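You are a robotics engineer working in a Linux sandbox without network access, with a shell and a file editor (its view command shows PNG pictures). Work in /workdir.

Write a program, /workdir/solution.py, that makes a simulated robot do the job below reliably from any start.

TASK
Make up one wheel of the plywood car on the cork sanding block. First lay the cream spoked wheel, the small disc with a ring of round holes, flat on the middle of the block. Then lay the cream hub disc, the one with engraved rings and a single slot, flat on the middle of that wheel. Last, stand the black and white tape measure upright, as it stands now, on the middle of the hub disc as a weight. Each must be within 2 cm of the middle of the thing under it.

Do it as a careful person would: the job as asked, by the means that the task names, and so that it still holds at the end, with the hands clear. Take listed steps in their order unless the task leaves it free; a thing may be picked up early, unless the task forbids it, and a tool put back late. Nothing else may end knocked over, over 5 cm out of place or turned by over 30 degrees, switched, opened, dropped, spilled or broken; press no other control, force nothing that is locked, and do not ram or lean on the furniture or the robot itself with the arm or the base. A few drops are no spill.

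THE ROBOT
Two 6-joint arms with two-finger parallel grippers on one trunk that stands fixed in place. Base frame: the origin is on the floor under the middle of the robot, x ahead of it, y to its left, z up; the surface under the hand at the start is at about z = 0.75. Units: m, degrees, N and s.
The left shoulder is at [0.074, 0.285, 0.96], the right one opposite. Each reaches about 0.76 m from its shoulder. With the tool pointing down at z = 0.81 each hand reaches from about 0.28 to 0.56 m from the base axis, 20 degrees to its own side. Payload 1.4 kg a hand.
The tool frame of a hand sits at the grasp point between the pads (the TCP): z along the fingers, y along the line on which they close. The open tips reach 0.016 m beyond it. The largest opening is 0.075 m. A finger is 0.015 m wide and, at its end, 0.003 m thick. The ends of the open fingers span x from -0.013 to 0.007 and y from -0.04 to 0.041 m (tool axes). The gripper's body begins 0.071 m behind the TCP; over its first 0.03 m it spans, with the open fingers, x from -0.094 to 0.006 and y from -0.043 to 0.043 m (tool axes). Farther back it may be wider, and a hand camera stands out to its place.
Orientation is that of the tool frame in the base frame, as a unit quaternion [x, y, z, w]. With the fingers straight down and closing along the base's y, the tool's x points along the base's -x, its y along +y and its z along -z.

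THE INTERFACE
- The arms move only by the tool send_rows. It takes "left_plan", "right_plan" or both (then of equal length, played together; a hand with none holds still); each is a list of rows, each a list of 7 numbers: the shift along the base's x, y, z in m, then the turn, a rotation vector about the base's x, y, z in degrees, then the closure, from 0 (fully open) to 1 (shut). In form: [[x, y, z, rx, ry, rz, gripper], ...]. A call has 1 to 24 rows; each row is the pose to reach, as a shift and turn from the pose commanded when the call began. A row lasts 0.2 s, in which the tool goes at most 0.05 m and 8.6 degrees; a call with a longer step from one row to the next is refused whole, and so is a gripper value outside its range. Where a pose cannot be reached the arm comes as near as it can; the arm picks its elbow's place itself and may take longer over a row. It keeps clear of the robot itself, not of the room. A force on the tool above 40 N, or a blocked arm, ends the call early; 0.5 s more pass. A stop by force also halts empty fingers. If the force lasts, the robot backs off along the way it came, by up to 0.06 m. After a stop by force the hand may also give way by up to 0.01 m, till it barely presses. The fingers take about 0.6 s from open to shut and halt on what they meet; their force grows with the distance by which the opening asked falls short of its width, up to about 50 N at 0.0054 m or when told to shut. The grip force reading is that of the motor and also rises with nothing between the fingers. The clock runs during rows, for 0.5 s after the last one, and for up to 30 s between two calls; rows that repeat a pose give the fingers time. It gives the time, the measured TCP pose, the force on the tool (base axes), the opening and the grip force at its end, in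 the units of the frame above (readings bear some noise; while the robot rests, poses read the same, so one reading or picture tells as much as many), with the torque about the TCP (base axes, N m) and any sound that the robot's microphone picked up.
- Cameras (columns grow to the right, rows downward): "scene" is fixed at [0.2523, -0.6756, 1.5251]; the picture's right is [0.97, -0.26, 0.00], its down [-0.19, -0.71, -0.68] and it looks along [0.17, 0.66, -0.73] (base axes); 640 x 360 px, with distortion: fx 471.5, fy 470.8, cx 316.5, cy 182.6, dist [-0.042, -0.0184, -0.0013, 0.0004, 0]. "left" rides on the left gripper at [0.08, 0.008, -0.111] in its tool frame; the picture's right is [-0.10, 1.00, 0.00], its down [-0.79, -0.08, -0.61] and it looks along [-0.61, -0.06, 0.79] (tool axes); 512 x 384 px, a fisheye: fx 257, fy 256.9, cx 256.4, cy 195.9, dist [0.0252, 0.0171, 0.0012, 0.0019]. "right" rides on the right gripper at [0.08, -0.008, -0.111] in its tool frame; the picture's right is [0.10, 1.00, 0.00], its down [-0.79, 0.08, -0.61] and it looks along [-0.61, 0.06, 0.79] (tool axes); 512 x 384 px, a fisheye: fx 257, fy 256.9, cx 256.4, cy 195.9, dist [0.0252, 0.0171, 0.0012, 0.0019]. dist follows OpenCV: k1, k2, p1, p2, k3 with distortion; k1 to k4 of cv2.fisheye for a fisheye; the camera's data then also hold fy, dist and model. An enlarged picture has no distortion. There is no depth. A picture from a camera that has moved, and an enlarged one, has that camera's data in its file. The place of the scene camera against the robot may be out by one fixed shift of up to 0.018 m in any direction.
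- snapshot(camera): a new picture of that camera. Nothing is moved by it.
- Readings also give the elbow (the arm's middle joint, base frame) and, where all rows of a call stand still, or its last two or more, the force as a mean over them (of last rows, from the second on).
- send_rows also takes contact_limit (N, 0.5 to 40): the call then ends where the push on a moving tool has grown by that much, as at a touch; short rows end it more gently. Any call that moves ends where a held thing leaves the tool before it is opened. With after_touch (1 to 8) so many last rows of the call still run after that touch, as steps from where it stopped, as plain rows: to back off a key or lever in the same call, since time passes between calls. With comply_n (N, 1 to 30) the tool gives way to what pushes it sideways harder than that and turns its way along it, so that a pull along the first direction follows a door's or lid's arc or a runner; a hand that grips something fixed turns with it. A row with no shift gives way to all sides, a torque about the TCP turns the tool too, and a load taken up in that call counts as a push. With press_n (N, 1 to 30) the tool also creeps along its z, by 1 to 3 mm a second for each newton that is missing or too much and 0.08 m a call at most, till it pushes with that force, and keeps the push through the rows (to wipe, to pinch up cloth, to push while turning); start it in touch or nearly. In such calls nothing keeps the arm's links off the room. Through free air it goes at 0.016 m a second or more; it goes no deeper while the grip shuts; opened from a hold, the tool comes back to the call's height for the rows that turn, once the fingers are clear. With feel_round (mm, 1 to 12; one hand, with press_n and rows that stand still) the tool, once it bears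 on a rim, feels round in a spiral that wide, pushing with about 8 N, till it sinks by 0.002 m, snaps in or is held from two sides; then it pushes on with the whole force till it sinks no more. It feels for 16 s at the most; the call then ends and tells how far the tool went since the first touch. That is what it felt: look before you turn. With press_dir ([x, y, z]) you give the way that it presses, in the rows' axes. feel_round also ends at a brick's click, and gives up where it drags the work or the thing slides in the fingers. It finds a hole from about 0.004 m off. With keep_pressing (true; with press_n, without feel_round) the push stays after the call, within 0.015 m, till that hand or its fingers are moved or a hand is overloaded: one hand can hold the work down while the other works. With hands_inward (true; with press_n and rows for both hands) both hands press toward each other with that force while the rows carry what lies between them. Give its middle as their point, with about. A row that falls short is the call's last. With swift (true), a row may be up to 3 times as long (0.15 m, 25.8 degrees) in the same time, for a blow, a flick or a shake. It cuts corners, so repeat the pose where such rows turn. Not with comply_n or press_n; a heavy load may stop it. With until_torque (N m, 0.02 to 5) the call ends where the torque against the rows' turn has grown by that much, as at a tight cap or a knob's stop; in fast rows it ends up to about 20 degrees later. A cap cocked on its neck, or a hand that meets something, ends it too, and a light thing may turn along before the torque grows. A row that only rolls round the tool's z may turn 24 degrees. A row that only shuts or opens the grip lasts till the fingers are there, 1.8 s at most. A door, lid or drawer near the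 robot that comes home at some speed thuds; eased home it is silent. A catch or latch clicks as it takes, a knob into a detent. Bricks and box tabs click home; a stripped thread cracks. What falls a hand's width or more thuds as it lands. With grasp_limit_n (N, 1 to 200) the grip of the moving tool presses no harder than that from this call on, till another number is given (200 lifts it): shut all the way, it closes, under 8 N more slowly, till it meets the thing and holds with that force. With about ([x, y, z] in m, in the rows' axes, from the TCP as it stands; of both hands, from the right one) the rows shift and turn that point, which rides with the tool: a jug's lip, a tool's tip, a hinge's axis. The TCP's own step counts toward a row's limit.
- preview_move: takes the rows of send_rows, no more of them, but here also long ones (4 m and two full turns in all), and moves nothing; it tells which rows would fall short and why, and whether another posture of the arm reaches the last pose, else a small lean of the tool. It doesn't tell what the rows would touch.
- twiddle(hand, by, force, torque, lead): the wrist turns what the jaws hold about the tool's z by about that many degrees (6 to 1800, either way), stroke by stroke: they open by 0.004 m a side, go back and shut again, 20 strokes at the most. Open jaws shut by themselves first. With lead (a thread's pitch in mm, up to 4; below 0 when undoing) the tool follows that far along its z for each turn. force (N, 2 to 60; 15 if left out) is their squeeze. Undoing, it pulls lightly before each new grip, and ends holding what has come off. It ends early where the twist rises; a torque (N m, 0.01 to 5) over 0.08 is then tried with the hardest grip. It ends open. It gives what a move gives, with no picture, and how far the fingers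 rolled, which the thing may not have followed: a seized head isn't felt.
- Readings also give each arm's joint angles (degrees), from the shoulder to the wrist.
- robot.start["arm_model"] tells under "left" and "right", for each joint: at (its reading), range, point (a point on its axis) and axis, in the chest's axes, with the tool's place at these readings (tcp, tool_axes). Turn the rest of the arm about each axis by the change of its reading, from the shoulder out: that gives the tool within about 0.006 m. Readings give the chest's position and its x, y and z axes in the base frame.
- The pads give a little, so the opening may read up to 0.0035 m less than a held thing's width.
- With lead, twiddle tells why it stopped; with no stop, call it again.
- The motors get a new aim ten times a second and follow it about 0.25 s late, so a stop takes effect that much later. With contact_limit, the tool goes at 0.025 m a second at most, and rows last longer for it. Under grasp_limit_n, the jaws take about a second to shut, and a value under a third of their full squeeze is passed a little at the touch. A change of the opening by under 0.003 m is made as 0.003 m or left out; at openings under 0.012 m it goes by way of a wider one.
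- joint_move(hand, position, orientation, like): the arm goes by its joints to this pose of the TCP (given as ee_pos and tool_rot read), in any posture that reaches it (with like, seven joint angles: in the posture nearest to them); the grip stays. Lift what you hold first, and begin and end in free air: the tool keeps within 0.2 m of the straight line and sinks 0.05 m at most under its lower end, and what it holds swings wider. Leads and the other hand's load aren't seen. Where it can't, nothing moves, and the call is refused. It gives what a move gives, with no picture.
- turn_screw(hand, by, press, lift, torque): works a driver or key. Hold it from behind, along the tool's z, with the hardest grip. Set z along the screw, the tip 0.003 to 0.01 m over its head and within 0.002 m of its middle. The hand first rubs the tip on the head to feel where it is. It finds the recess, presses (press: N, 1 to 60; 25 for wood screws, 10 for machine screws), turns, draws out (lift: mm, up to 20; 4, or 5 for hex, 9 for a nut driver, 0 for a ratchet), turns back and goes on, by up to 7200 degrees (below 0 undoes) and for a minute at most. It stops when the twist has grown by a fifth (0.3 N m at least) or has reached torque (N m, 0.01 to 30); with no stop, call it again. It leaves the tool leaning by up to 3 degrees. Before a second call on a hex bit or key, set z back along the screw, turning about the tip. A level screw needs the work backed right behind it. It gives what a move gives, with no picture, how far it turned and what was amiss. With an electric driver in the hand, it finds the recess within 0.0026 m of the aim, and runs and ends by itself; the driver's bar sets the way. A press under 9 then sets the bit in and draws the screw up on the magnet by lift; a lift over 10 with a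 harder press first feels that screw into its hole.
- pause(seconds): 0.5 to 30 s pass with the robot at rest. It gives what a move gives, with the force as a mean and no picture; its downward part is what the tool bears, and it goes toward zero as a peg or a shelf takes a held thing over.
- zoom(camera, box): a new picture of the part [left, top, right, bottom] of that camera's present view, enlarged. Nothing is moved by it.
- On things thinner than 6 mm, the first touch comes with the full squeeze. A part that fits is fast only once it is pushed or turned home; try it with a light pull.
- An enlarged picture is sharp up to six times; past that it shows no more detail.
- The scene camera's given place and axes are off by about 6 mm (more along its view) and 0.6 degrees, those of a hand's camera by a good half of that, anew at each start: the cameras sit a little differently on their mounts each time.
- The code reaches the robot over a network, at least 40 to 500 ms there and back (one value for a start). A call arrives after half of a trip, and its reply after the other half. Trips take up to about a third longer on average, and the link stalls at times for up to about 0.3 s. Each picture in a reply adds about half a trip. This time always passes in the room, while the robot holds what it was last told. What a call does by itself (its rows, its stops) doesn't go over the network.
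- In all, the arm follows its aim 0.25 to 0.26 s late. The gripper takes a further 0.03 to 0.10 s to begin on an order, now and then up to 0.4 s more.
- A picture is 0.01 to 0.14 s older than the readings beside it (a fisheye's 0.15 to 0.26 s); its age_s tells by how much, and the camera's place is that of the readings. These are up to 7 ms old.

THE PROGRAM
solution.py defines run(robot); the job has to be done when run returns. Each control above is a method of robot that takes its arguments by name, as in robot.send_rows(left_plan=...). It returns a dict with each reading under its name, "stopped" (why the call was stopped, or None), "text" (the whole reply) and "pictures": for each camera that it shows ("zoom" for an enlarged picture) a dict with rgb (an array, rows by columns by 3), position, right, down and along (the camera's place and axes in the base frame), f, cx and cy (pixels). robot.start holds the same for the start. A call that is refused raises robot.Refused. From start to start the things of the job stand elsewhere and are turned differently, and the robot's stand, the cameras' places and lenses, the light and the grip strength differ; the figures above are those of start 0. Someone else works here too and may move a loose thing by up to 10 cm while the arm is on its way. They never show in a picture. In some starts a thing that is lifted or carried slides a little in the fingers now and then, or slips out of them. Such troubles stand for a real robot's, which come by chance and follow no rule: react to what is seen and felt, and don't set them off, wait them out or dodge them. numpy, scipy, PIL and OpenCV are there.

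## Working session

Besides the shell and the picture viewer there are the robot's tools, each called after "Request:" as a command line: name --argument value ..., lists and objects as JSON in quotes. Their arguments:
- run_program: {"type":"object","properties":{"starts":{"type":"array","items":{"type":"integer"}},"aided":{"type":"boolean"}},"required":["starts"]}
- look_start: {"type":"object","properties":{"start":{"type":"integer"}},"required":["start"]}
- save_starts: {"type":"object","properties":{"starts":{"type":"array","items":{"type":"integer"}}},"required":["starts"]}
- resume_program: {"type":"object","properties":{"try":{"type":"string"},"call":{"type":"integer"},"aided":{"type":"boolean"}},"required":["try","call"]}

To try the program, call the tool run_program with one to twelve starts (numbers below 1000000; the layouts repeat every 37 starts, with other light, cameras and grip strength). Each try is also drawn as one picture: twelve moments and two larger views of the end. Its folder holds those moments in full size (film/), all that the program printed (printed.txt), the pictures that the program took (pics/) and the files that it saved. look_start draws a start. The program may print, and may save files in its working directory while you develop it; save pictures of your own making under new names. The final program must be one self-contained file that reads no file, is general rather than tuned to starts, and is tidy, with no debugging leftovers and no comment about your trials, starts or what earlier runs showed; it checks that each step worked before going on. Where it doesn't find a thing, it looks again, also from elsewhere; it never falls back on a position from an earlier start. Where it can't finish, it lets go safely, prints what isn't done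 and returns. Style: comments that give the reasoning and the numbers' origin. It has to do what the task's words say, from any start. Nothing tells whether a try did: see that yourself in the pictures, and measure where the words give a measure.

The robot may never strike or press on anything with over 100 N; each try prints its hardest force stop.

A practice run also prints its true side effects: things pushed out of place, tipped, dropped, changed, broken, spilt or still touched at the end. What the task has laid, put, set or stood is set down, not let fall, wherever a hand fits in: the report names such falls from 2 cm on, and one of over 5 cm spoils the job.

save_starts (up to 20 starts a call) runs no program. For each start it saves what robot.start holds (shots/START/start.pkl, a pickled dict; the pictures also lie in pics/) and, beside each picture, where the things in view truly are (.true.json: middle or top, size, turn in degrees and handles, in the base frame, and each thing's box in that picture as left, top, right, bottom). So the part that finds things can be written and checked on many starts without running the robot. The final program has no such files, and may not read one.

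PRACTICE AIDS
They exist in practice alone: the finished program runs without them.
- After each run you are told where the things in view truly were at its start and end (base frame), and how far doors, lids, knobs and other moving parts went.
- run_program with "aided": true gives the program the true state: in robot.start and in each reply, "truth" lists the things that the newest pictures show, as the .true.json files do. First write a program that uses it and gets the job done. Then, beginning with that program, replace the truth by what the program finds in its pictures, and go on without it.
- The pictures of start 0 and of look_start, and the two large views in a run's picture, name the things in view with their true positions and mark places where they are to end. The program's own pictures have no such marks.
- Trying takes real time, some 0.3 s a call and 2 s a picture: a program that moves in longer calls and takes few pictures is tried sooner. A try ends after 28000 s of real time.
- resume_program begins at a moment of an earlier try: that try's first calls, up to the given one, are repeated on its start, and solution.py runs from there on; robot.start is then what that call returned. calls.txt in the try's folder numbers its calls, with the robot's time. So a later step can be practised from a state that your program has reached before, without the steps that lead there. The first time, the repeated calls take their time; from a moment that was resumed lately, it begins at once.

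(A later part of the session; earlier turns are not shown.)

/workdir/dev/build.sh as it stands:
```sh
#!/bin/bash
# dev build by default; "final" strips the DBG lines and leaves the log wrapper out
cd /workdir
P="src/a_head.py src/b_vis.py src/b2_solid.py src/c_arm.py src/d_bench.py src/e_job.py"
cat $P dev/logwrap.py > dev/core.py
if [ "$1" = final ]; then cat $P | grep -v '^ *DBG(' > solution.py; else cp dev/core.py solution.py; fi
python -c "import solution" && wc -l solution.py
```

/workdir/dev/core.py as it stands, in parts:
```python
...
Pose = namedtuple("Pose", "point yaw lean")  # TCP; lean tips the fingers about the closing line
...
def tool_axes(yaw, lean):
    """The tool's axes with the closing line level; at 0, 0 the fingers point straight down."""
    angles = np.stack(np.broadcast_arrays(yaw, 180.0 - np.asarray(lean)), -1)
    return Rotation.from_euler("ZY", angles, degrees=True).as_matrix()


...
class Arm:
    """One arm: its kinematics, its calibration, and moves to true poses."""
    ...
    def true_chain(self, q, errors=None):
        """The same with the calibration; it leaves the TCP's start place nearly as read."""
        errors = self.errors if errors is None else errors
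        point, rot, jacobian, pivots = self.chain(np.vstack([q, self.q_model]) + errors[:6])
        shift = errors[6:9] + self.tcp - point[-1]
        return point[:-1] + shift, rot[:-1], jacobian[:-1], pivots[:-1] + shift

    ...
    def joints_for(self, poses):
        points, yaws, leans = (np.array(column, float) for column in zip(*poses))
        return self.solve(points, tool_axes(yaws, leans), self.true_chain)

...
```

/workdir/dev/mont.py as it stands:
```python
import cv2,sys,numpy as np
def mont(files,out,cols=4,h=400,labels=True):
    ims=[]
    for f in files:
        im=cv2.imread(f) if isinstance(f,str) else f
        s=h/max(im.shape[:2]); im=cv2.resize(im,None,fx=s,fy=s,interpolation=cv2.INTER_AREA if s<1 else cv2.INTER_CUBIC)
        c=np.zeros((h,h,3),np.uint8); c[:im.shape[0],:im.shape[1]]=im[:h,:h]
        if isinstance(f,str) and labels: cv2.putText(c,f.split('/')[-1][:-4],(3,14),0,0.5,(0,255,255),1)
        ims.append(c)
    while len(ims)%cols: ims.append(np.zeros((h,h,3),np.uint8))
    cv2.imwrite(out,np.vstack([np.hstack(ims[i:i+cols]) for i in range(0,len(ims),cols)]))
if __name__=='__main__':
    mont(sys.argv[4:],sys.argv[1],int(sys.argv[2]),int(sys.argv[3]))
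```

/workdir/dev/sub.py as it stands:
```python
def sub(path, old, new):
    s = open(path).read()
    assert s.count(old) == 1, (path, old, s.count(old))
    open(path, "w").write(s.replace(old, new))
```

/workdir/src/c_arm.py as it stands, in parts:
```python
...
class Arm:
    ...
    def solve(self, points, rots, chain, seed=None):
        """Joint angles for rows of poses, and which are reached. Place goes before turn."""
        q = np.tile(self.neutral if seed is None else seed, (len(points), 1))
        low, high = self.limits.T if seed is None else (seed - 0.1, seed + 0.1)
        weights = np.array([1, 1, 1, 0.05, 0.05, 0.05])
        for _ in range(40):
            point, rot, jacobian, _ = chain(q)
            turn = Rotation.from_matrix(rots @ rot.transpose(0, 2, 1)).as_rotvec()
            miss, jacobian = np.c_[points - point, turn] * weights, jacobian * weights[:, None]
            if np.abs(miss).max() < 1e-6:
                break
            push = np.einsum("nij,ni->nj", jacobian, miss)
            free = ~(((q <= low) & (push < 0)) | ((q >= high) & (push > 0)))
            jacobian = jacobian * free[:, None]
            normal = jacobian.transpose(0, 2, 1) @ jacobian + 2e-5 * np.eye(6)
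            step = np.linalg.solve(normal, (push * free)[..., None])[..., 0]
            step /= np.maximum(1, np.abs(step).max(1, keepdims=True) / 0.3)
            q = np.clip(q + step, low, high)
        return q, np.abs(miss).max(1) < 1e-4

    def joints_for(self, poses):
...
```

```bash
cd /workdir && cat dev/logwrap.py dev/events.py dev/pic.py dev/calls.py; for s in 31 33; do echo == $s; cut -c1-220 runs/014_start$s/out.txt | head -90; done
```

```text
# ==== DEV ONLY
import pickle as _pickle, traceback as _tb, contextlib as _cl
_L = None
def DBG(*a):
    print(f"[{len(_L.log) - 1 if _L else ''}]", *a)
class _Log:
    def __init__(s, robot):
        s._r = robot; s.start = robot.start; s.Refused = robot.Refused; s.log = [("start", {}, robot.start)]
    def __getattr__(s, n):
        f = getattr(s._r, n)
        def g(**k):
            r = f(**k); s.log.append((n, k, r)); return r
        return g
_run = run
def run(robot):
    global _L
    np.set_printoptions(precision=1, suppress=True, linewidth=200, legacy="1.25")
    _L = L = _Log(robot)
    with open("out.txt", "w") as o, _cl.redirect_stdout(o):
        try:
            _run(L)
        except Exception:
            print("CRASH", _tb.format_exc())
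        finally:
            _pickle.dump(L.log, open("log.pkl", "wb"))
    print("\n".join(l[:150] for l in open("out.txt").read().splitlines() if not l.startswith("["))[-600:])
"""List moves of things in the logged truth (aided runs), other than carried ones."""
import sys, pickle, glob, numpy as np
np.set_printoptions(precision=0, suppress=True, linewidth=200)
for d in sorted(glob.glob(f"runs/{sys.argv[1]}*/"), key=lambda s: int(s.split("start")[1][:-1])):
    log = pickle.load(open(d + "log.pkl", "rb"))
    prev, out, shut = {}, [], -1
    for i, (n, k, r) in enumerate(log):
        if "time_s" in r and min(r["left_gripper_width"], r["right_gripper_width"]) < 0.036: shut = i
        if r.get("stopped"): out.append(f"{i} STOP {r['stopped'][:80]}")
        names = [t["name"] for t in r.get("truth") or []]
        for t in r.get("truth") or []:
            if "centre" not in t or names.count(t["name"]) > 1: continue
            c, name = np.array(t["centre"]), t["name"]
            task = name in ("spoked wheel", "hub disc", "tape measure")
            if name in prev:
                j, c0, y0 = prev[name]
                dy = abs((t.get("yaw", 0) - y0 + 180) % 360 - 180)
                dist = np.linalg.norm(c - c0)
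                carried = task and shut >= j - 1 and (c[2] - c0[2] > 0.004 or c0[2] > 0.756 + (0.032 if name[0] == "t" else 0))
                if (dist > 0.0022 or dy > 6) and not carried and (task or name == "sanding block" or dist < 0.02 and dist > 0):
                    out.append(f"{j}-{i} {name} {(c - c0) * 1000} {dy:.0f}d")
            prev[name] = (i, c, t.get("yaw", 0))
    print(d[5:-1], "; ".join(out)[:420])
# montage of logged pictures: pic.py out cols size run:idx,idx ...
import sys,pickle,cv2,numpy as np; sys.path.insert(0,'dev')
from mont import mont
ims=[]
for a in sys.argv[4:]:
    run,idx=a.split(':'); L=pickle.load(open(f'runs/{run}/log.pkl','rb'))
    ids=[]
    for t in idx.split(','):
        ids+=list(range(int(t.split('-')[0]),int(t.split('-')[1])+1)) if '-' in t else [int(t)]
    for i in ids:
        if i>=len(L): continue
        for k,p in (L[i][2].get('pictures') or {}).items():
            im=p['rgb'][...,::-1].copy(); cv2.putText(im,f'{run} {i} {k}',(3,18),0,0.6,(0,255,255),2); ims.append(im)
mont(ims,sys.argv[1],int(sys.argv[2]),int(sys.argv[3]))
import sys, pickle, numpy as np
np.set_printoptions(precision=1, suppress=True, linewidth=200)
log = pickle.load(open(f"runs/{sys.argv[1]}/log.pkl", "rb"))
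side = sys.argv[2]
for i in range(int(sys.argv[3]), int(sys.argv[4]) + 1):
    n, k, r = log[i]
    rows = k.get(side + "_plan")
    print(i, n, len(rows) if rows else "", r.get("time_s"), np.array(r.get(side + "_ee_pos", [0])) * 1000, r.get(side + "_joint angles"), r.get(side + "_ft_force"), r.get(side + "_gripper_width"), r.get("stopped") or "", [p.get("age_s") for p in r.get("pictures", {}).values()])
== 31
[1] solid scene sanding block [378.3 -25.3 765. ] 44 0.84
[7] solid scene tape measure [442.4 188.4 783.8] -3 0.58
[10] tips left True [-1.9 -2.2 -1.7]
[14] disc left hub disc raw [ 491.6 -201.1  758.3] 1.14 cal [ 488.3 -201.5  753. ] 0.0 True
[17] solid left sanding block [390.6 -29.6 765. ] 43 0.93
[18] disc left hub disc raw [ 489.4 -200.5  753. ] 0.59 cal [ 489.2 -200.4  753.3] 0.06 True
[22] disc left hub disc raw [ 492.  -197.6  752. ] 0.28 cal [ 492.9 -198.5  752.4] 0.21 True
[26] tips right True [ 2.9 -1.9 -0.2]
[29] solid right sanding block [386.8 -36.1 765. ] 47 0.76
[30] disc right spoked wheel raw [ 372.9 -298.   753.5] 1.57 cal [ 370.4 -294.9  753. ] 0.01 True
[34] disc right spoked wheel raw [ 373.4 -297.5  753.9] 0.43 cal [ 371.9 -297.7  753.1] 0.13 True
[39] disc right spoked wheel raw [ 372.5 -295.4  753.2] 0.8 cal [ 370.8 -294.9  752.8] 0.12 True
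[39] STEP spoked wheel arm costs [inf 0.9] [] t 51.3
[43] solid right sanding block [389.1 -23.3 765. ] 44 0.9
[48]  review 0 [0. 0. 0.] tilt 0.0 cream 0
[51] solid right sanding block [391.2 -29.3 765. ] -135 0.81
[52] disc right spoked wheel raw [ 371.1 -296.4  753.2] 0.05 cal [ 370.9 -296.5  753.2] 0.05 True
[52]  grip right 0.2 [ 371.8 -296.   766.2] 30 0
[57] disc right spoked wheel raw [ 370.8 -294.8  752.7] 0.05 cal [ 370.7 -294.8  752.9] 0.06 True
[62]   touch miss along, across, up [-0.3 -1.3 -0.6] tool [ 0.7  1.3 13.9] roll -0.22 F [-0.8, -1.1, 6.6]
[63]   width 0.0298
[63]  put [391.5 -29.1 796. ] 35 0.1
[63]   routes [2.1 5.5 2.8 3.9 3.9 4.9]
[65]   held spoked wheel moved [-0.7 -0.5 -0.2] at [ 369.8 -296.3  797.1] tilt 0.2 0.0298 False
[68] solid right sanding block [389.5 -23.  765. ] 44 0.92
[69]   held spoked wheel moved [ 0.4  0.1 -0.4] at [422.9 -74.9 798.7] tilt 0.2 0.0298 False
[74]   release miss [ 0.5 -0.4  2.8] F [-1.3, -0.1, 1.6]
[79] solid right sanding block [388.4 -20.3 765. ] 44 0.83
[80] disc right spoked wheel raw [389.3 -20.9 786.3] 0.9 cal [389.3 -20.9 786.3] 0.9 False
[84]  review 1 [ 0.9 -0.7 19.8] tilt 0.9 cream 3
[84] STEP hub disc arm costs [inf 2.8] [] t 102.6
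[87] solid right sanding block [389.5 -23.7 765. ] 45 0.75
[87] solid right tape measure [454.3 196.6 783.8] -2 0.33
[88] disc right hub disc raw [ 492.4 -195.1  753.8] 0.3 cal [ 492.1 -195.3  753.3] 0.25 True
[88]  grip right 1.3 [ 493.1 -194.9  766.3] 20 0
[93] disc right hub disc raw [ 491.7 -193.   753.5] 0.27 cal [ 491.5 -193.   753.3] 0.22 True
[104]   touch miss along, across, up [ 1.9 -0.3 -0.8] tool [ 3.   0.3 13.7] roll -0.02 F [-3.5, -1.3, 3.1]
[105]   width 0.0294
[105]  put [392.5 -22.6 799. ] 20 0.1
[105]   routes [2.7 4.3 2.2 3.3 3.9 4.9]
[107]   held hub disc moved [ 0.6  0.2 -0.1] at [ 490.3 -194.3  815.7] tilt 0.2 0.0294 False
[110] solid right sanding block [388.1 -21.2 765. ] 45 0.83
[110] solid right tape measure [452.8 198.9 783.8] 2 0.56
[111] disc right spoked wheel raw [388.8 -21.7 785.4] 0.51 cal [388.8 -21.7 785.4] 0.51 False
[112]   held hub disc moved [ 0.2 -0.1 -0. ] at [406.7 -75.4 816.9] tilt 0.4 0.0294 False
[115]   release miss [0.6 0.7 2. ] F [0.2, -0.4, 2.2]
[120] solid right sanding block [387.8 -20.8 765. ] 45 0.79
[121] disc on disc [390.3 -20.7 788.6] 0.77 [391.2 -19.8 786. ]
[125]  review 2 [ 3.4  0.9 19.5] tilt 0.0 cream 3
[125] STEP tape measure arm costs [9.4 inf] [] t 151.3
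[130] solid left sanding block [385.8 -26.4 765. ] 44 0.74
[131] disc on disc [390.7 -27.4 784.3] 0.08 [390.2 -26.8 786. ]
[135]  review 2 [ 4.4 -0.4 19.5] tilt 0.0 cream 58
[138] solid left sanding block [385.6 -18.1 765. ] 46 0.61
[138] solid left tape measure [447.4 184.2 783.8] -1 0.73
[138]  grip left 14.9 [447.4 184.2 791.8] -1.312382812008451 25
[142] solid left tape measure [445.1 183.3 783.8] 1 0.75
[143]   clasp [447.4 183.1 783.8] 1.4 0.78
[149]   clasp [447.9 181.2 783.8] -1.0 0.78
[150]   width 0.0318
[150]  put [385.8 -18.1 827.8] 1 1.9
[150]   routes [ 2.2 32.   3.4  3.1  4.9  4.9]
[152]   share 0.94
[152]   held tape measure moved [  0.    0.  -39.4] at [443.8 184.5 792.8] tilt 1.1 0.0316 False
Trouble: the left arm stopped in row 5 (left hand): the held thing left the tool; the commanded pose is now the measured one
[156] STEP tape measure arm costs [10. inf] [] t 193.1
[159] solid left sanding block [385.5 -26.7 765. ] 44 0.75
[160] disc on disc [390.4 -27.7 784. ] 0.11 [389.8 -27.  786. ]
[164]  review 2 [ 4.2 -0.3 19.5] tilt 0.0 cream 48
[167] solid left sanding block [385.8 -18.6 765. ] 46 0.62
[167] solid left tape measure [439.8 183.5 783.8] 8 0.71
[167]  grip left 8.0 [439.8 183.5 791.8] 8.206544930886963 35
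[171] solid left tape measure [437.1 183.6 783.8] 16 0.7
[172]   clasp [437.7 183.8 783.8] 15.4 0.76
[176]   clasp [436.5 183.6 783.8] 18.2 0.69
[177]   width 0.032
[177]  put [386.7 -18.4 827.8] 15 2.7
[177]   routes [ 1.2 32.   2.3  3.3  3.9  4.9]
[179]   share 0.75
[179]   held tape measure moved [0.  0.  0.8] at [432.4 184.1 831.3] tilt 1.4 0.032 False
[182] solid left sanding block [377.1 -24.5 765. ] 45 0.56
[183] disc on disc [392.8 -28.4 779.9] 0.57 [384.  -24.5 786. ]
[184]   share 0.8
[184]   held tape measure moved [ 0.   0.  -0.2] at [358.6  70.  832.6] tilt 1.2 0.032 False
[186]   share 0.74
[186]   held tape measure moved [ 0.  0. -3.] at [381.6 -22.9 846.3] tilt 1.2 0.032 False
[190]   release miss [-0.6  1.4  1.3] F [-0.1, -0.3, 3.0]
[196] solid left sanding block [386.7 -27.3 765. ] 44 0.4
[196] solid left tape measure [385.2 -20.5 819.8] -168 0.7
[198] disc left hub disc raw [352.1  17.7 901.9] 50.37 cal [352.1  17.7 901.9] 50.37 False
== 33
[1] solid scene sanding block [362.3 -55.9 765. ] 131 0.8
[7] solid scene tape measure [438.   46.1 783.8] 173 0.56
[10] tips left True [-1.9  0.7  0.9]
[13] solid left sanding block [372.2 -63.8 765. ] 126 0.9
[14] disc left hub disc raw [ 507.3 -130.5  761.9] 2.97 cal [ 500.1 -129.   753. ] 0.0 True
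[17] solid left tape measure [452.6  36.3 783.8] 178 0.62
[18] disc left hub disc raw [ 500.7 -127.4  753.1] 1.21 cal [ 502.  -126.6  753.7] 0.08 True
[22] solid left sanding block [369.8 -60.8 765. ] -53 0.68
[23] disc left hub disc raw [ 505.  -124.5  751.7] 0.51 cal [ 504.9 -124.1  751.9] 0.24 True
[27] tips right True [-3.   1.6 -2.7]
[30] solid right sanding block [363.6 -67.  765. ] 129 0.96
[30] solid right tape measure [440.6  29.6 783.8] 173 0.5
[31] disc right hub disc raw [ 501.1 -126.   751.1] 3.52 cal [ 508.3 -120.6  753. ] 0.01 True
[34] solid right sanding block [372.5 -67.  765. ] 129 0.85
[35] disc right hub disc raw [ 509.  -123.1  752.6] 0.15 cal [ 509.6 -121.   752.8] 0.15 True
[39] solid right tape measure [438.9  33.7 783.8] -176 0.67
[40] disc right hub disc raw [ 508.6 -120.7  753.2] 0.89 cal [ 508.4 -121.1  753. ] 0.15 True
[40] STEP spoked wheel arm costs [ inf 11.3] [] t 51.7
[43] solid right sanding block [368.5 -67.  765. ] 131 0.88
[44] disc right hub disc raw [ 506.9 -122.4  753.3] 0.08 cal [ 507.9 -120.8  753. ] 0.08 True
[48]  review 2 [139.4 -53.8 -13.5] tilt 0.1 cream 9
[52] solid right tape measure [447.1  34.8 783.8] 178 0.5
[54] disc right spoked wheel raw [ 563.5 -160.4  753.1] 0.05 cal [ 563.5 -160.4  753.1] 0.04 True
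[54]  grip right 3.0 [ 562.2 -161.9  767.1] 50 20
[58] solid right tape measure [447.5  40.8 783.8] 1 0.53
[59] disc right spoked wheel raw [ 564.  -159.1  753.3] 0.18 cal [ 563.8 -159.2  753.2] 0.09 True
[65]   touch miss along, across, up [0.4 0.2 0.2] tool [ 3.9 -0.2 15.4] roll 0.04 F [-0.5, -1.6, 4.6]
[66]   width 0.03
[66]  put [367.7 -67.9 797.3] 50 1.4
[66]   routes [1.  2.  2.1 3.1 3.9 4.9]
[68]   held spoked wheel moved [0. 0. 0.] at [ 561.8 -158.7  792. ] tilt 0.7 0.03 True
[71] solid right sanding block [372.3 -67.9 765. ] -47 0.8
[72]   held spoked wheel moved [ 0.9 -0.1 -0.3] at [ 411.3 -102.4  795.5] tilt 0.5 0.03 False
[75]   release miss [-0.   0.2  0.9] F [0.0, -0.2, 1.4]
[80] solid right sanding block [370.2 -67.9 765. ] -49 0.81
[81] disc right spoked wheel raw [372.3 -70.4 783. ] 0.09 cal [372.3 -70.4 783. ] 0.08 True
[82] disc right hub disc raw [ 508.9 -122.5  753.6] 0.08 cal [ 509.  -122.4  753.5] 0.07 True
[82]  review 1 [ 2.1 -2.5 16.5] tilt 0.1 cream 32
[82] STEP hub disc arm costs [7.2 1.1] [] t 98.3
[86] solid right sanding block [371.  -67.5 765. ] 131 0.84
[86] solid right tape measure [446.6  35.1 783.8] 3 0.52
[87] disc right hub disc raw [ 510.2 -122.1  753.8] 0.06 cal [ 509.7 -122.2  753.7] 0.06 True
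[87]  grip right 1.2 [ 510.4 -122.9  766.7] -50 0
[93] disc right hub disc raw [ 510.  -120.7  753.3] 0.2 cal [ 509.8 -120.8  753.1] 0.1 True
[101]   touch miss along, across, up [ 0.3 -1.3 -0.5] tool [ 1.3  1.3 14. ] roll 0.07 F [-6.7, -1.9, 3.2]
[102]   width 0.0293
[102]  put [371.9 -68.6 799. ] -50 0.5
[102]   routes [1.  2.  2.1 3.1 3.9 4.9]
[104]   held hub disc moved [ 0.9  0.1 -0.2] at [ 506.3 -121.   796.4] tilt 0.4 0.0293 False
[107] solid right sanding block [370.1 -62.6 765. ] 132 0.81
[107] solid right tape measure [444.1  38.5 783.8] -1 0.84
[108] disc right spoked wheel raw [371.2 -67.4 783.2] 0.1 cal [371.2 -67.4 783.3] 0.05 True
[109]   held hub disc moved [0.3 0.1 0.3] at [411.7 -32.9 797.5] tilt 0.3 0.0293 False
[114]   release miss [-0.6  0.8  0.8] F [0.3, 0.5, 2.5]
[120] solid right sanding block [369.1 -65.9 765. ] 132 0.77
[121] disc on disc [369.5 -66.5 785.9] 0.38 [369.5 -66.5 786. ]
[123] disc right spoked wheel raw [382.  -41.5 879.5] 43.86 cal [382.  -41.5 879.5] 43.86 False
[123]  review 1 [ 13.   24.5 113. ] tilt 43.9 cream 799
[123] STEP spoked wheel arm costs [2.1 1.1] ['hub disc'] t 149.7
[126] solid right sanding block [370.1 -67.2 765. ] -49 0.76
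[127] disc right hub disc raw [370.6 -67.4 785.7] 0.31 cal [370.6 -67.4 785.7] 0.31 False
[131] solid right sanding block [370.2 -67.6 765. ] 131 0.78
[132] disc right hub disc raw [370.8 -68.  785.5] 0.3 cal [370.8 -68.  785.5] 0.3 False
[132]  grip right 0.4 [371.3 -67.1 798.5] 60 0
[136] solid right sanding block [369.7 -65.8 765. ] 131 0.76
[137] disc right hub disc raw [369.6 -66.1 786.1] 0.26 cal [369.6 -66.1 786.1] 0.26 False
[142]   touch miss along, across, up [ 0.  -0.8 -2.9] tool [ 1.   0.9 11.5] roll -0.13 F [0.4, -0.7, 3.8]
[143]   width 0.03
[143]  put [300.6  61.  766. ] 60 0.3
[143]   routes [56.8  2.4  7.7  3.3  4.2  4.9]
[145]   held hub disc moved [0. 0. 0.] at [369.7 -66.2 797.7] tilt 0.3 0.03 True
[147]   held hub disc moved [0. 0. 0.] at [253.8  87.3 771.1] tilt 0.1 0.03 True
[150]   release miss [0.  1.5 2.5] F [0.1, -0.1, 2.4]
[155] solid right sanding block [371.1 -68.  765. ] -49 0.89
[156] disc right hub disc raw [299.9  58.9 757. ] 0.15 cal [299.9  58.9 757. ] 0.15 False
[158] disc right spoked wheel raw [383.2 -42.8 879.1] 44.04 cal [383.2 -42.8 879.1] 44.04 False
[158]  review 1 [ 12.1  25.2 112.6] tilt 44.0 cream 18
[158] STEP spoked wheel arm costs [2.1 1.1] [] t 189.2
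[161] solid right sanding block [369.4 -66.1 765. ] -48 0.88
[161] solid right tape measure [443.9  37.5 783.8] 4 0.65
[167] solid right sanding block [372.5 -67.8 765. ] 131 0.86
[167] solid right tape measure [447.7  34.4 783.8] 179 0.61
[176] solid right sanding block [370.4 -65.1 765. ] 132 0.83
Trouble: the spoked wheel is no longer where it was
Trouble: no camera shows the spoked wheel
Trouble: no camera shows the spoked wheel
Trouble: no camera shows the spoked wheel
Trouble: no camera shows the spoked wheel
Trouble: no camera shows the spoked wheel
Trouble: no camera shows the spoked wheel
```

```bash
cd /workdir && cut -c1-220 runs/014_start31/out.txt | tail -n +91 | head -50; python dev/pic.py tmp/a.png 4 400 014_start33:120,121,122,123,155,158 014_start31:196,198; python dev/events.py 014
```

```text
[201]  review 2 [-34.7  44.9 135.4] tilt 50.4 cream 23
[201] STEP spoked wheel arm costs [62.5 62.1] ['tape measure'] t 242.5
[206] solid right sanding block [388.2 -19.7 765. ] 46 0.38
[206] solid right tape measure [387.5 -11.8 813.8] 14 0.74
[209] solid right sanding block [387.6 -19.6 765. ] 46 0.38
[209] solid right tape measure [386.8 -12.3 813.8] -166 0.76
[209]  grip right 0.7 [386.8 -12.3 821.8] 14.292447486905814 0
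[213] solid right sanding block [387.6 -23.3 765. ] 44 0.36
[213] solid right tape measure [388.9 -16.9 813.8] 13 0.86
[214]   clasp [388.4 -17.1 813.8] 13.0 0.91
[220]   clasp [388.6 -17.  813.8] 11.9 0.86
[221]   width 0.0318
[221]  put [299.2  59.8 790.7] 13 0.2
[221]   routes [ 61.   32.   38.7 133.1   3.9 104.9]
[223]   share 0.93
[223]   held tape measure moved [0.  0.  4.9] at [388.6 -17.2 849.5] tilt 0.4 0.0318 False
[225]   share 0.94
[225]   held tape measure moved [0.  0.  0.1] at [322.3 -27.4 846.9] tilt 0.2 0.0318 False
[227]   share 0.99
[227]   held tape measure moved [0.  0.  0.5] at [300.1  60.8 846.6] tilt 0.2 0.0318 False
[235]   release miss [0.9 2.1 2.3] F [2.0, 1.5, 2.0]
[241] solid right sanding block [389.4 -22.5 765. ] 44 0.8
[241] solid right tape measure [302.   63.2 783.8] 15 0.6
[242] disc right hub disc raw [392.5 -23.1 789. ] 0.72 cal [392.5 -23.1 789. ] 0.72 False
[246]  review 2 [ 3.1 -0.6 22.5] tilt 0.7 cream 2
[246] STEP spoked wheel arm costs [0.4 0.6] ['hub disc'] t 299.4
[249] solid right sanding block [388.4 -23.3 765. ] -136 0.79
[249] solid right tape measure [301.6  62.5 783.8] -167 0.59
[250] disc right hub disc raw [391.9 -23.5 788.1] 0.72 cal [391.9 -23.5 788.1] 0.72 False
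[253] solid right sanding block [388.7 -23.3 765. ] 44 0.79
[253] solid right tape measure [301.7  62.8 783.8] 14 0.59
[254] disc right hub disc raw [392.1 -23.3 788.5] 0.69 cal [392.1 -23.3 788.5] 0.69 False
[254]  grip right 3.5 [390.8 -24.8 802.5] 50 20
[258] solid right sanding block [389.2 -22.  765. ] 44 0.79
[258] solid right tape measure [301.7  65.3 783.8] 14 0.59
[259] disc right hub disc raw [391.7 -23.  788.1] 0.91 cal [391.7 -23.  788.1] 0.91 False
[267]   touch miss along, across, up [-1.  -0.7 -3.2] tool [ 1.4  0.7 12.7] roll -0.8 F [-2.2, -0.6, 3.8]
[268]   width 0.03
[268]  put [418.8 118.5 767.1] 50 4.4
[268]   routes [ 6.3  2.5  7.7  3.1 18.9  4.9]
[270]   held hub disc moved [ 1.2  0.3 -0.4] at [392.3 -22.  800.6] tilt 0.6 0.03 False
[272]   held hub disc moved [ 0.   0.2 -0.1] at [377.5 155.7 772. ] tilt 0.7 0.03 False
[276]   release miss [-0.3  1.1  4.5] F [-1.4, -1.3, 2.1]
[281] solid right sanding block [394.5 -25.2 765. ] 44 0.91
[281] solid right tape measure [302.1  63.  783.8] 14 0.6
[286]  review 3 [-92.4  88.2  18.8] tilt 0.0 cream 1
[286] STEP spoked wheel arm costs [0.4 0.3] [] t 344.3
[289] solid right sanding block [394.3 -24.4 765. ] 44 0.89
[289] solid right tape measure [301.6  63.3 783.8] 15 0.59
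[298] solid right sanding block [395.4 -23.5 765. ] 44 0.89
014_start21 124 STOP stopped in row 9 (left hand): the held thing left the tool; the commanded pose i; 156 STOP stopped in row 12 (right hand): the held thing left the tool; the commanded pose; 183-184 hub disc [-3.  0.  0.] 0d
014_start24 62-63 spoked wheel [3. 0. 1.] 0d
014_start26 99-100 hub disc [2. 1. 1.] 0d
014_start27 
014_start28 71-72 sanding block [-11.  15.   0.] 11d; 108-109 spoked wheel [2. 2. 0.] 0d
014_start29 197-198 tape measure [0. 0. 3.] 0d; 232-233 tape measure [-1.  0.  2.] 1d; 233-234 tape measure [ 3. -2.  2.] 0d
014_start30 
014_start31 74-75 sanding block [-1.  2.  0.] 0d; 149-150 tape measure [0. 2. 1.] 1d; 153 STOP stopped in row 5 (left hand): the held thing left the tool; the commanded pose i; 176-177 tape measure [-1.  4.  1.] 3d; 230-231 tape measure [-1. -2.  0.] 1d; 231-232 tape measure [2. 3. 3.] 1d; 267-268 sanding block [ 5. -3.  0.] 0d; 275-276 spoked wheel [ 1.  1. -2.] 0d
014_start33 
014_start34 
```

View /workdir/tmp/a.png

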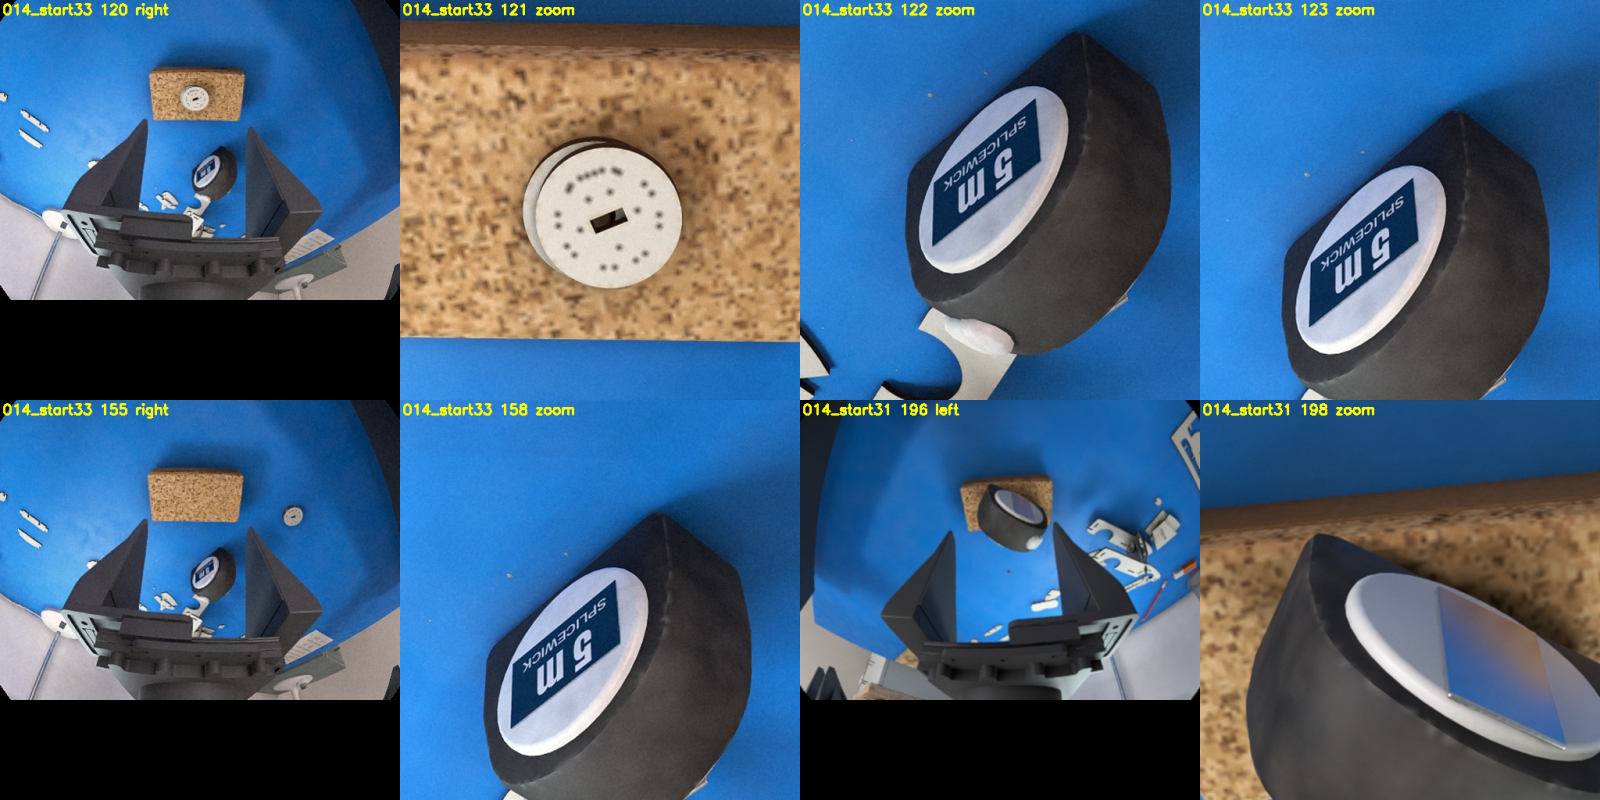

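```bash
cd /workdir && cut -c1-200 runs/014_start28/out.txt | sed -n 14,50p; python dev/calls.py 014_start28 right 64 76; echo; grep -n "STEP\|grip\|Trouble\|put\|clasp" runs/014_start29/out.txt | cut -c1-160 | tail -32; grep -h "touch miss" runs/01[1-4]*/out.txt | sed 's/.*up \[\([^]]*\)\].*/\1/' | awk '{print $3}' | sort -n | tr '\n' ' '
```

```text
[36] disc right hub disc raw [405.4   4.8 752.4] 0.13 cal [405.6   5.4 752.7] 0.12 True
[40] solid right sanding block [362.7  94.3 765. ] 18 0.76
[40] solid right tape measure [468.9 260.4 783.8] 9 0.47
[41] disc right hub disc raw [403.8   4.7 752.2] 1.71 cal [403.4   6.3 752.7] 0.15 True
[41] STEP spoked wheel arm costs [10.2  3.8] [] t 62.4
[44] solid right sanding block [374.5 102.9 765. ] 13 0.84
[45] disc right hub disc raw [403.5   7.6 753.6] 0.1 cal [402.9   7.5 753.4] 0.07 True
[48]  review 2 [ 28.4 -95.4 -13.1] tilt 0.1 cream 2
[51] solid right sanding block [376.4  97.5 765. ] -167 0.74
[51] solid right tape measure [496.4 261.7 783.8] 174 0.41
[52] disc right spoked wheel raw [503.7 -87.3 751.3] 0.11 cal [503.7 -87.4 751.7] 0.06 True
[52]  grip right 1.7 [504.  -88.3 764.7] -70 0
[59] disc right spoked wheel raw [503.9 -84.5 752.4] 0.53 cal [504.3 -84.3 752.5] 0.18 True
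[68]   touch miss along, across, up [-1.2 -0.5  0. ] tool [-0.2  0.4 14.6] roll 0.46 F [0.4, 0.2, 4.9]
[69]   width 0.03
[69]  put [376.2  98.  796. ] -70 0.7
[69]   routes [101.4 102.  102.1 103.1 103.9 104.9]
[71]   held spoked wheel moved [ 1.8  0.1 -0.3] at [503.5 -86.  792.3] tilt 0.6 0.03 False
[74] solid right sanding block [363.5 121.7 765. ] 24 0.9
[74]   routes [ 22.3 123.3   2.1 106.9   3.9 104.9]
[76]   held spoked wheel moved [1.8 2.1 4.1] at [410.   89.8 792.9] tilt 6.7 0.03 False
[78]   held spoked wheel moved [-1.8 -2.1 -2.5] at [ 451.6 -105.7  785.8] tilt 8.2 0.03 False
[81]   release miss [0.3 0.2 2.4] F [-0.7, -0.1, 2.3]
Trouble: the right arm cannot reach the spoked wheel's place with this grip
[83] STEP spoked wheel arm costs [25.1  2.2] [] t 134.8
[87] solid right sanding block [363.1 118.7 765. ] 24 0.86
[88] disc right hub disc raw [403.6   8.  753.8] 0.33 cal [403.5   8.2 753.6] 0.29 True
[92]  review 2 [  40.3 -110.5  -12.9] tilt 0.3 cream 0
[96] solid right sanding block [366.5 115.9 765. ] 23 0.78
[96] solid right tape measure [497.4 267.7 783.8] -4 0.45
[97] disc right spoked wheel raw [504.2 -84.2 752.9] 0.03 cal [504.2 -84.3 752.9] 0.03 True
[97]  grip right 2.2 [503.2 -84.8 766.9] 30 15
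[101] solid right tape measure [494.5 262.5 783.8] -2 0.39
[102] disc right spoked wheel raw [501.6 -84.8 752. ] 0.04 cal [502.4 -84.8 752.2] 0.04 True
[108]   touch miss along, across, up [-0.8 -0.   0.1] tool [ 2.1 -0.  15.6] roll 0.03 F [1.1, 0.8, 4.6]
[109]   width 0.03
[109]  put [367.8 116.7 797.4] 30 1.2
64 send_rows 2 99.1 [504.1 -96.2 773.2] [19.7, 64.0, 0.0, 54.1, 65.2, 90.6, 88.6] [6.7, 2.0, -1.3] 0.0441  []
65 send_rows 5 100.9 [503.8 -95.8 767. ] [19.8, 64.0, 0.0, 55.6, 63.3, 90.6, 88.6] [-0.6, -0.6, 2.0] 0.0441  []
66 send_rows 3 102.4 [503.6 -96.4 764.5] [19.7, 64.2, 0.0, 55.7, 63.1, 90.6, 88.6] [-0.8, -0.2, 4.3] 0.0441  []
67 pause  103.8 [503.5 -96.4 764.5] [19.7, 64.2, 0.0, 55.7, 63.1, 90.6, 88.6] [0.4, 0.2, 4.9] 0.0441  []
68 zoom  None [0] None None None  [0.208]
69 send_rows 3 106.8 [502.5 -96.4 764.4] [19.7, 64.4, 0.0, 55.3, 63.6, 90.5, 88.1] [-2.5, -1.2, 4.0] 0.03  []
70 send_rows 7 109.3 [501.3 -96.5 806.5] [19.8, 61.6, 0.0, 51.0, 71.2, 90.6, 88.1] [-3.8, -1.6, -2.3] 0.03  []
71 zoom  None [0] None None None  [0.185]
72 send_rows 15 113.7 [409.8  74.3 767.7] [42.7, 79.1, 0.0, 25.0, 84.7, 90.9, 111.8] [6.0, 2.3, 8.8] 0.03  []
73 pause  115.0 [409.9  74.3 767.7] [42.7, 79.1, 0.0, 25.0, 84.7, 90.9, 111.8] [5.8, 3.0, 10.0] 0.03  []
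74 snapshot  None [0] None None None  [0.181]
75 send_rows 7 118.1 [409.1  73.1 802.1] [43.2, 65.3, 0.0, 44.2, 74.6, 92.7, 112.3] [-5.6, -7.4, -1.0] 0.03  []
76 zoom  None [0] None None None  [0.201]

19:[41] STEP spoked wheel arm costs [9.3 4.4] [] t 61.5
26:[53]  grip right 2.2 [508.9 -79.5 766.1] 130 0
30:[65]  put [409.9 -46.9 796. ] 90 0.7
40:[84] STEP hub disc arm costs [inf 0.9] [] t 122.7
44:[88]  grip right 0.9 [ 532.1 -150.8  765.7] -60 0
48:[106]  put [412.2 -50.6 799.6] -60 0.5
59:[130] STEP tape measure arm costs [5.  5.6] [] t 191.4
66:[142]  grip left 4.8 [427.3  47.3 803.8] -0.8923194603261351 10
69:[147]   clasp [428.1  46.  783.8] 178.8 0.81
70:[151]   clasp [428.6  46.3 783.8] -179.5 0.82
80:Trouble: the left arm cannot reach the tape measure's place with this grip
81:[167] STEP tape measure arm costs [4.8 5.5] [] t 250.5
88:[178]  grip left 4.9 [427.4  47.2 803.8] -1.2298912541131983 10
91:[183]   clasp [428.4  47.  783.8] -1.3 0.81
92:[187]   clasp [428.8  47.2 783.8] 0.4 0.82
102:Trouble: the left arm cannot reach the tape measure's place with this grip
103:[203] STEP tape measure arm costs [4.8 5.5] [] t 300.5
110:[214]  grip left 5.3 [427.7  48.9 803.8] -1.3883867806617474 10
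113:[219]   clasp [429.2  48.8 783.8] -1.1 0.84
114:[223]   clasp [429.5  49.5 783.8] 0.7 0.86
124:Trouble: the left arm cannot reach the tape measure's place with this grip
125:[241] STEP tape measure arm costs [5.2 5.5] [] t 352.9
132:[252]  grip left 5.3 [428.3  50.7 803.8] -2.1276656665776414 10
135:[257]   clasp [429.6  50.3 783.8] 178.8 0.84
136:[261]   clasp [430.2  51.  783.8] -179.7 0.87
138:[262]  put [406.  -42.4 837.4] -1 0.9
-3.2 -2.9 -1.1 -0.9 -0.9 -0.8 -0.8 -0.8 -0.8 -0.8 -0.8 -0.7 -0.7 -0.7 -0.7 -0.7 -0.6 -0.6 -0.6 -0.6 -0.5 -0.5 -0.5 -0.4 -0.4 -0.4 -0.4 -0.4 -0.4 -0.4 -0.3 -0.2 -0.2 -0.1 -0. 0. 0. 0. 0.1 0.2 0.2 0.2 0.2 0.3 0.4 0.5 0.6 0.6 0.9 
```

```bash
cd /workdir && cat > tmp/t.py <<'E'
import sys,pickle; sys.path.insert(0,'dev')
import numpy as np
from core import *
np.set_printoptions(precision=1,suppress=True,linewidth=200)
log=pickle.load(open('runs/014_start28/log.pkl','rb'))
class R: start=log[0][2]
a=Arm(R,'right')
print(np.degrees(a.limits).T)
print(np.array(log[72][1]['right_plan'])[:,:6]*[1000,1000,1000,1,1,1])
for p in [(428,117,812),(324,79,812),(376,98,812)]:
    q,ok=a.joints_for([Pose(np.array(p)/1000,-70,0)])
    pt,rot,_,_=a.true_chain(q)
    print(p,np.degrees(q),ok,pt*1000,rot[0][:,2]*100)
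print(log[72][2]['text'][:900])
E
python tmp/t.py; sed -n 66,82p runs/014_start29/out.txt | cut -c1-170
```

```text
[[-145.  -85.   28.  -85.    5. -115.]
 [ 170.  115.  172.   85.  175.  115.]]
[[  -1.5   -0.6   -5.    -0.     0.2   -0. ]
 [  -0.8   -0.7   -3.4   -0.2    0.4   -0.1]
 [  -2.7    3.9   -2.9   -0.2    0.3   -0. ]
 [  -6.4   13.7   -2.9   -0.3    0.3   -0. ]
 [ -14.1   28.7   -9.8   -0.7    1.    -0. ]
 [ -21.8   49.   -10.    -0.8    0.9    0. ]
 [ -30.7   72.8  -10.1   -1.     0.8    0. ]
 [ -40.2   98.3  -10.3   -1.1    0.6    0. ]
 [ -49.7  123.9  -10.5   -1.3    0.5    0. ]
 [ -58.6  147.7  -10.7   -1.4    0.4    0. ]
 [ -86.5  151.1  -39.    -5.2    4.7   -0. ]
 [-103.7  155.6  -64.2   -7.4    6.7   -0.1]
 [-115.3  157.1  -80.9   -9.     8.    -0.1]
 [-118.2  158.4  -83.5   -9.2    8.2   -0.2]
 [-118.2  158.4  -83.5   -9.2    8.2   -0.2]]
(428, 117, 812) [[ 44.4  79.   28.   84.4  90.  114.6]] [False] [[389.8  79.6 756.5]] [-14.2 -13.8 -98. ]
(324, 79, 812) [[ 49.5  45.3  80.5  54.3  88.4 115. ]] [False] [[324.3  78.7 812. ]] [  -2.2    1.8 -100. ]
(376, 98, 812) [[ 46.8  56.9  58.7  64.3  89.4 115. ]] [False] [[376.1  97.9 812. ]] [  -0.8    0.7 -100. ]
time_s: 113.7
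left_ee_pos: [0.2749, 0.4132, 0.951]
left_tool_rot: [-0.198, 0.98, -0.019, -0.02]
left_ft_force: [-0.6, 0.1, -0.4]
left_ft_torque: [-0.04, -0.05, -0.01]
left_gripper_width: 0.075
left_grip_force: 0.0
left_joint angles: [-27.9, 6.2, 0.0, 105.2, 71.5, 88.5, -5.1]
left_elbow: [0.103, 0.3231, 1.222]
right_ee_pos: [0.4098, 0.0743, 0.7677]
right_tool_rot: [0.565, 0.821, -0.076, -0.009]
right_ft_force: [6.0, 2.3, 8.8]
right_ft_torque: [0.16, -0.27, -0.01]
right_gripper_width: 0.03
right_grip_force: 8.6
right_joint angles: [42.7, 79.1, 0.0, 25.0, 84.7, 90.9, 111.8]
right_elbow: [0.2652, -0.111, 1.01]
right joints allow a turn about the tool's z of: [0.0, 0.0]
chest position: [-0.0002, -0.0002, 0.96]
chest axes: [[1.0, 0.0, 0.0001], [0.0, 1.0, 0.0001], [-0.0001, -0.0001, 1.0]]
[142]  grip left 4.8 [427.3  47.3 803.8] -0.8923194603261351 10
[146] solid left sanding block [407.5 -43.4 765. ] 51 0.68
[146] solid left tape measure [428.   45.8 783.8] 178 0.82
[147]   clasp [428.1  46.  783.8] 178.8 0.81
[151]   clasp [428.6  46.3 783.8] -179.5 0.82
[152]   width 0.0318
[152]   routes [78.   2.  73.1  3.1  3.9  4.9]
[154]   share 0.86
[154]   held tape measure moved [ 0.   0.  -0.9] at [425.8  47.2 792.8] tilt 1.0 0.0318 False
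[156]   share 0.87
[156]   held tape measure moved [0.  0.  1.9] at [428.9 138.3 798.8] tilt 0.8 0.0318 False
[158]   share 0.86
[158]   held tape measure moved [ 0.   0.  -0.7] at [426.6  46.7 813.4] tilt 0.5 0.0318 False
[164]   release miss [0.7 0.1 0.2] F [-1.6, 1.3, 2.0]
Trouble: the left arm cannot reach the tape measure's place with this grip
[167] STEP tape measure arm costs [4.8 5.5] [] t 250.5
[170] solid left sanding block [406.6 -44.2 765. ] 51 0.74
```

```bash
cd /workdir && rm -rf src_v2 && cp -r src src_v2 && PYTHONPATH=dev python - <<'E'
from sub import sub
p='src/c_arm.py'
sub(p,'''        """Joint angles for rows of poses, and which are reached. Place goes before turn."""''',
'''        """Joint angles for rows of poses, and by how much each is missed. Place goes before
        turn: a degree counts as about a millimetre."""''')
sub(p,'''            push = np.einsum("nij,ni->nj", jacobian, miss)
            free = ~(((q <= low) & (push < 0)) | ((q >= high) & (push > 0)))
            jacobian = jacobian * free[:, None]
            normal = jacobian.transpose(0, 2, 1) @ jacobian + 2e-5 * np.eye(6)
            step = np.linalg.solve(normal, (push * free)[..., None])[..., 0]
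            step /= np.maximum(1, np.abs(step).max(1, keepdims=True) / 0.3)
            q = np.clip(q + step, low, high)
        return q, np.abs(miss).max(1) < 1e-4
''','''            for _ in range(3):  # a joint that would pass its end stays, and the others make up for it
                back = jacobian.transpose(0, 2, 1)
                step = np.linalg.solve(back @ jacobian + 2e-5 * np.eye(6), back @ miss[..., None])[..., 0]
                jacobian = jacobian * ~(((q <= low) & (step < 0)) | ((q >= high) & (step > 0)))[:, None]
            step /= np.maximum(1, np.abs(step).max(1, keepdims=True) / 0.3)
            q = np.clip(q + step, low, high)
        return q, np.abs(miss).max(1)
''')
E
bash dev/build.sh; cat > tmp/t.py <<'E'
import sys,pickle,time; sys.path.insert(0,'dev')
import numpy as np
from core import *
np.set_printoptions(precision=1,suppress=True,linewidth=200)
log=pickle.load(open('runs/014_start28/log.pkl','rb'))
class R: start=log[0][2]
a=Arm(R,'right')
rng=np.random.default_rng(0)
poses=[Pose(np.array([.428,.117,.812]),-70,0)]+[Pose(np.array([rng.uniform(.25,.6),rng.uniform(-.45,.2),rng.uniform(.76,.97)]),rng.uniform(-130,130),rng.uniform(0,35)) for _ in range(400)]
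t=time.time(); q,miss=a.joints_for(poses); print(time.time()-t)
pt=a.true_chain(q)[0]
d=np.array([p.point for p in poses])-pt
w=np.array([1,1,1,.05,.05,.05])
rows=[]
for p,qq,dd,m in zip(poses,q,d,miss):
    def f(x):
        P,Rr,_,_=a.true_chain(x[None]); return np.r_[p.point-P[0],Rotation.from_matrix(tool_axes(p.yaw,p.lean)@Rr[0].T).as_rotvec()]*w
    r=least_squares(f,a.neutral,bounds=a.limits.T)
    rows.append([np.linalg.norm(f(qq))*1000,np.linalg.norm(r.fun)*1000,np.linalg.norm(dd)*1000,np.linalg.norm(r.fun[:3])*1000,dd[2]*1000,r.fun[2]*1000])
rows=np.array(rows); print(rows[0])
print('reached',(rows[:,0]<.1).sum(),(rows[:,1]<.1).sum(),'worse',(rows[:,0]>rows[:,1]+1).sum())
print(rows[rows[:,0]>rows[:,1]+1][:15])
print('place miss pct',np.percentile(rows[rows[:,0]>.1,2],[50,80,90,95,100]))
E
python tmp/t.py
```

```text
1362 solution.py
0.07481575012207031
[2.5 2.5 0.5 0.5 0.1 0.1]
reached 236 236 worse 40
[[  3.3   0.6   2.5   0.1  -0.3   0. ]
 [ 66.4  33.7  60.2   4.8 -12.9   0.9]
 [ 28.4  13.2  20.2   2.6   1.4   1.2]
 [  6.9   2.5   6.1   0.5  -1.9   0.1]
 [ 82.3  23.9  81.2   4.8 -10.4   1.3]
 [ 19.    5.   14.7   1.1  -2.1   0.3]
 [ 15.    3.9  11.2   0.8  -2.1   0.2]
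 [ 59.5  58.4  15.    6.   -3.5   0.2]
 [ 14.8  10.1   9.7   2.    0.5   0.9]
 [ 61.9  16.4  52.5   3.2  -3.9   1.1]
 [ 75.7  33.7  71.    5.2 -13.3   1.1]
 [ 72.5  16.4  70.    3.3 -13.3   0.7]
 [ 52.   12.2  43.9   2.5  -2.7   1. ]
 [107.   30.3 103.9   6.2  -3.7   2.1]
 [ 19.    4.1  13.9   0.8  -2.5   0.2]]
place miss pct [  2.6  12.3  43.2  66.1 110.1]
```

```bash
cd /workdir && PYTHONPATH=dev python - <<'E'
from sub import sub
p='src/c_arm.py'
sub(p,'''            for _ in range(3):  # a joint that would pass its end stays, and the others make up for it
                back = jacobian.transpose(0, 2, 1)
                step = np.linalg.solve(back @ jacobian + 2e-5 * np.eye(6), back @ miss[..., None])[..., 0]
''','''            # Damped by the miss, or it would swing about where a pose is out of reach.
            damping = (2e-5 + KD * np.linalg.norm(miss[:, :3], axis=1))[:, None, None] * np.eye(6)
            for _ in range(3):  # a joint that would pass its end stays, and the others make up for it
                back = jacobian.transpose(0, 2, 1)
                step = np.linalg.solve(back @ jacobian + damping, back @ miss[..., None])[..., 0]
''')
E
for k in 0.03 0.1 0.2; do sed "s/KD/$k/" src/c_arm.py > tmp/c.py; cat src/a_head.py src/b_vis.py src/b2_solid.py tmp/c.py > dev/core.py; echo $k; python tmp/t.py | head -12; python tmp/t.py | tail -1; done
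```

```text
0.03
0.07329249382019043
[2.5 2.5 0.5 0.5 0.1 0.1]
reached 236 236 worse 4
[[18.4 16.7  3.9  2.6  1.4  1.5]
 [59.5 58.4 15.   6.  -3.5  0.2]
 [37.2 28.1 26.9  3.7 -4.7  0.8]
 [25.1 23.2 11.   2.4 -3.   0.2]]
place miss pct [ 2.3  4.2  5.2  6.2 26.9]
place miss pct [ 2.3  4.2  5.2  6.2 26.9]
0.1
0.0729832649230957
[2.5 2.5 0.5 0.5 0.1 0.1]
reached 236 236 worse 2
[[18.4 16.7  3.9  2.6  1.4  1.5]
 [25.1 23.2 11.   2.4 -3.   0.2]]
place miss pct [ 2.3  4.2  5.2  6.  11. ]
place miss pct [ 2.3  4.2  5.2  6.  11. ]
0.2
0.08165860176086426
[2.5 2.5 0.5 0.5 0.1 0.1]
reached 236 236 worse 0
[]
place miss pct [2.2 4.1 5.  5.9 7.6]
place miss pct [2.2 4.1 5.  5.9 7.6]
```

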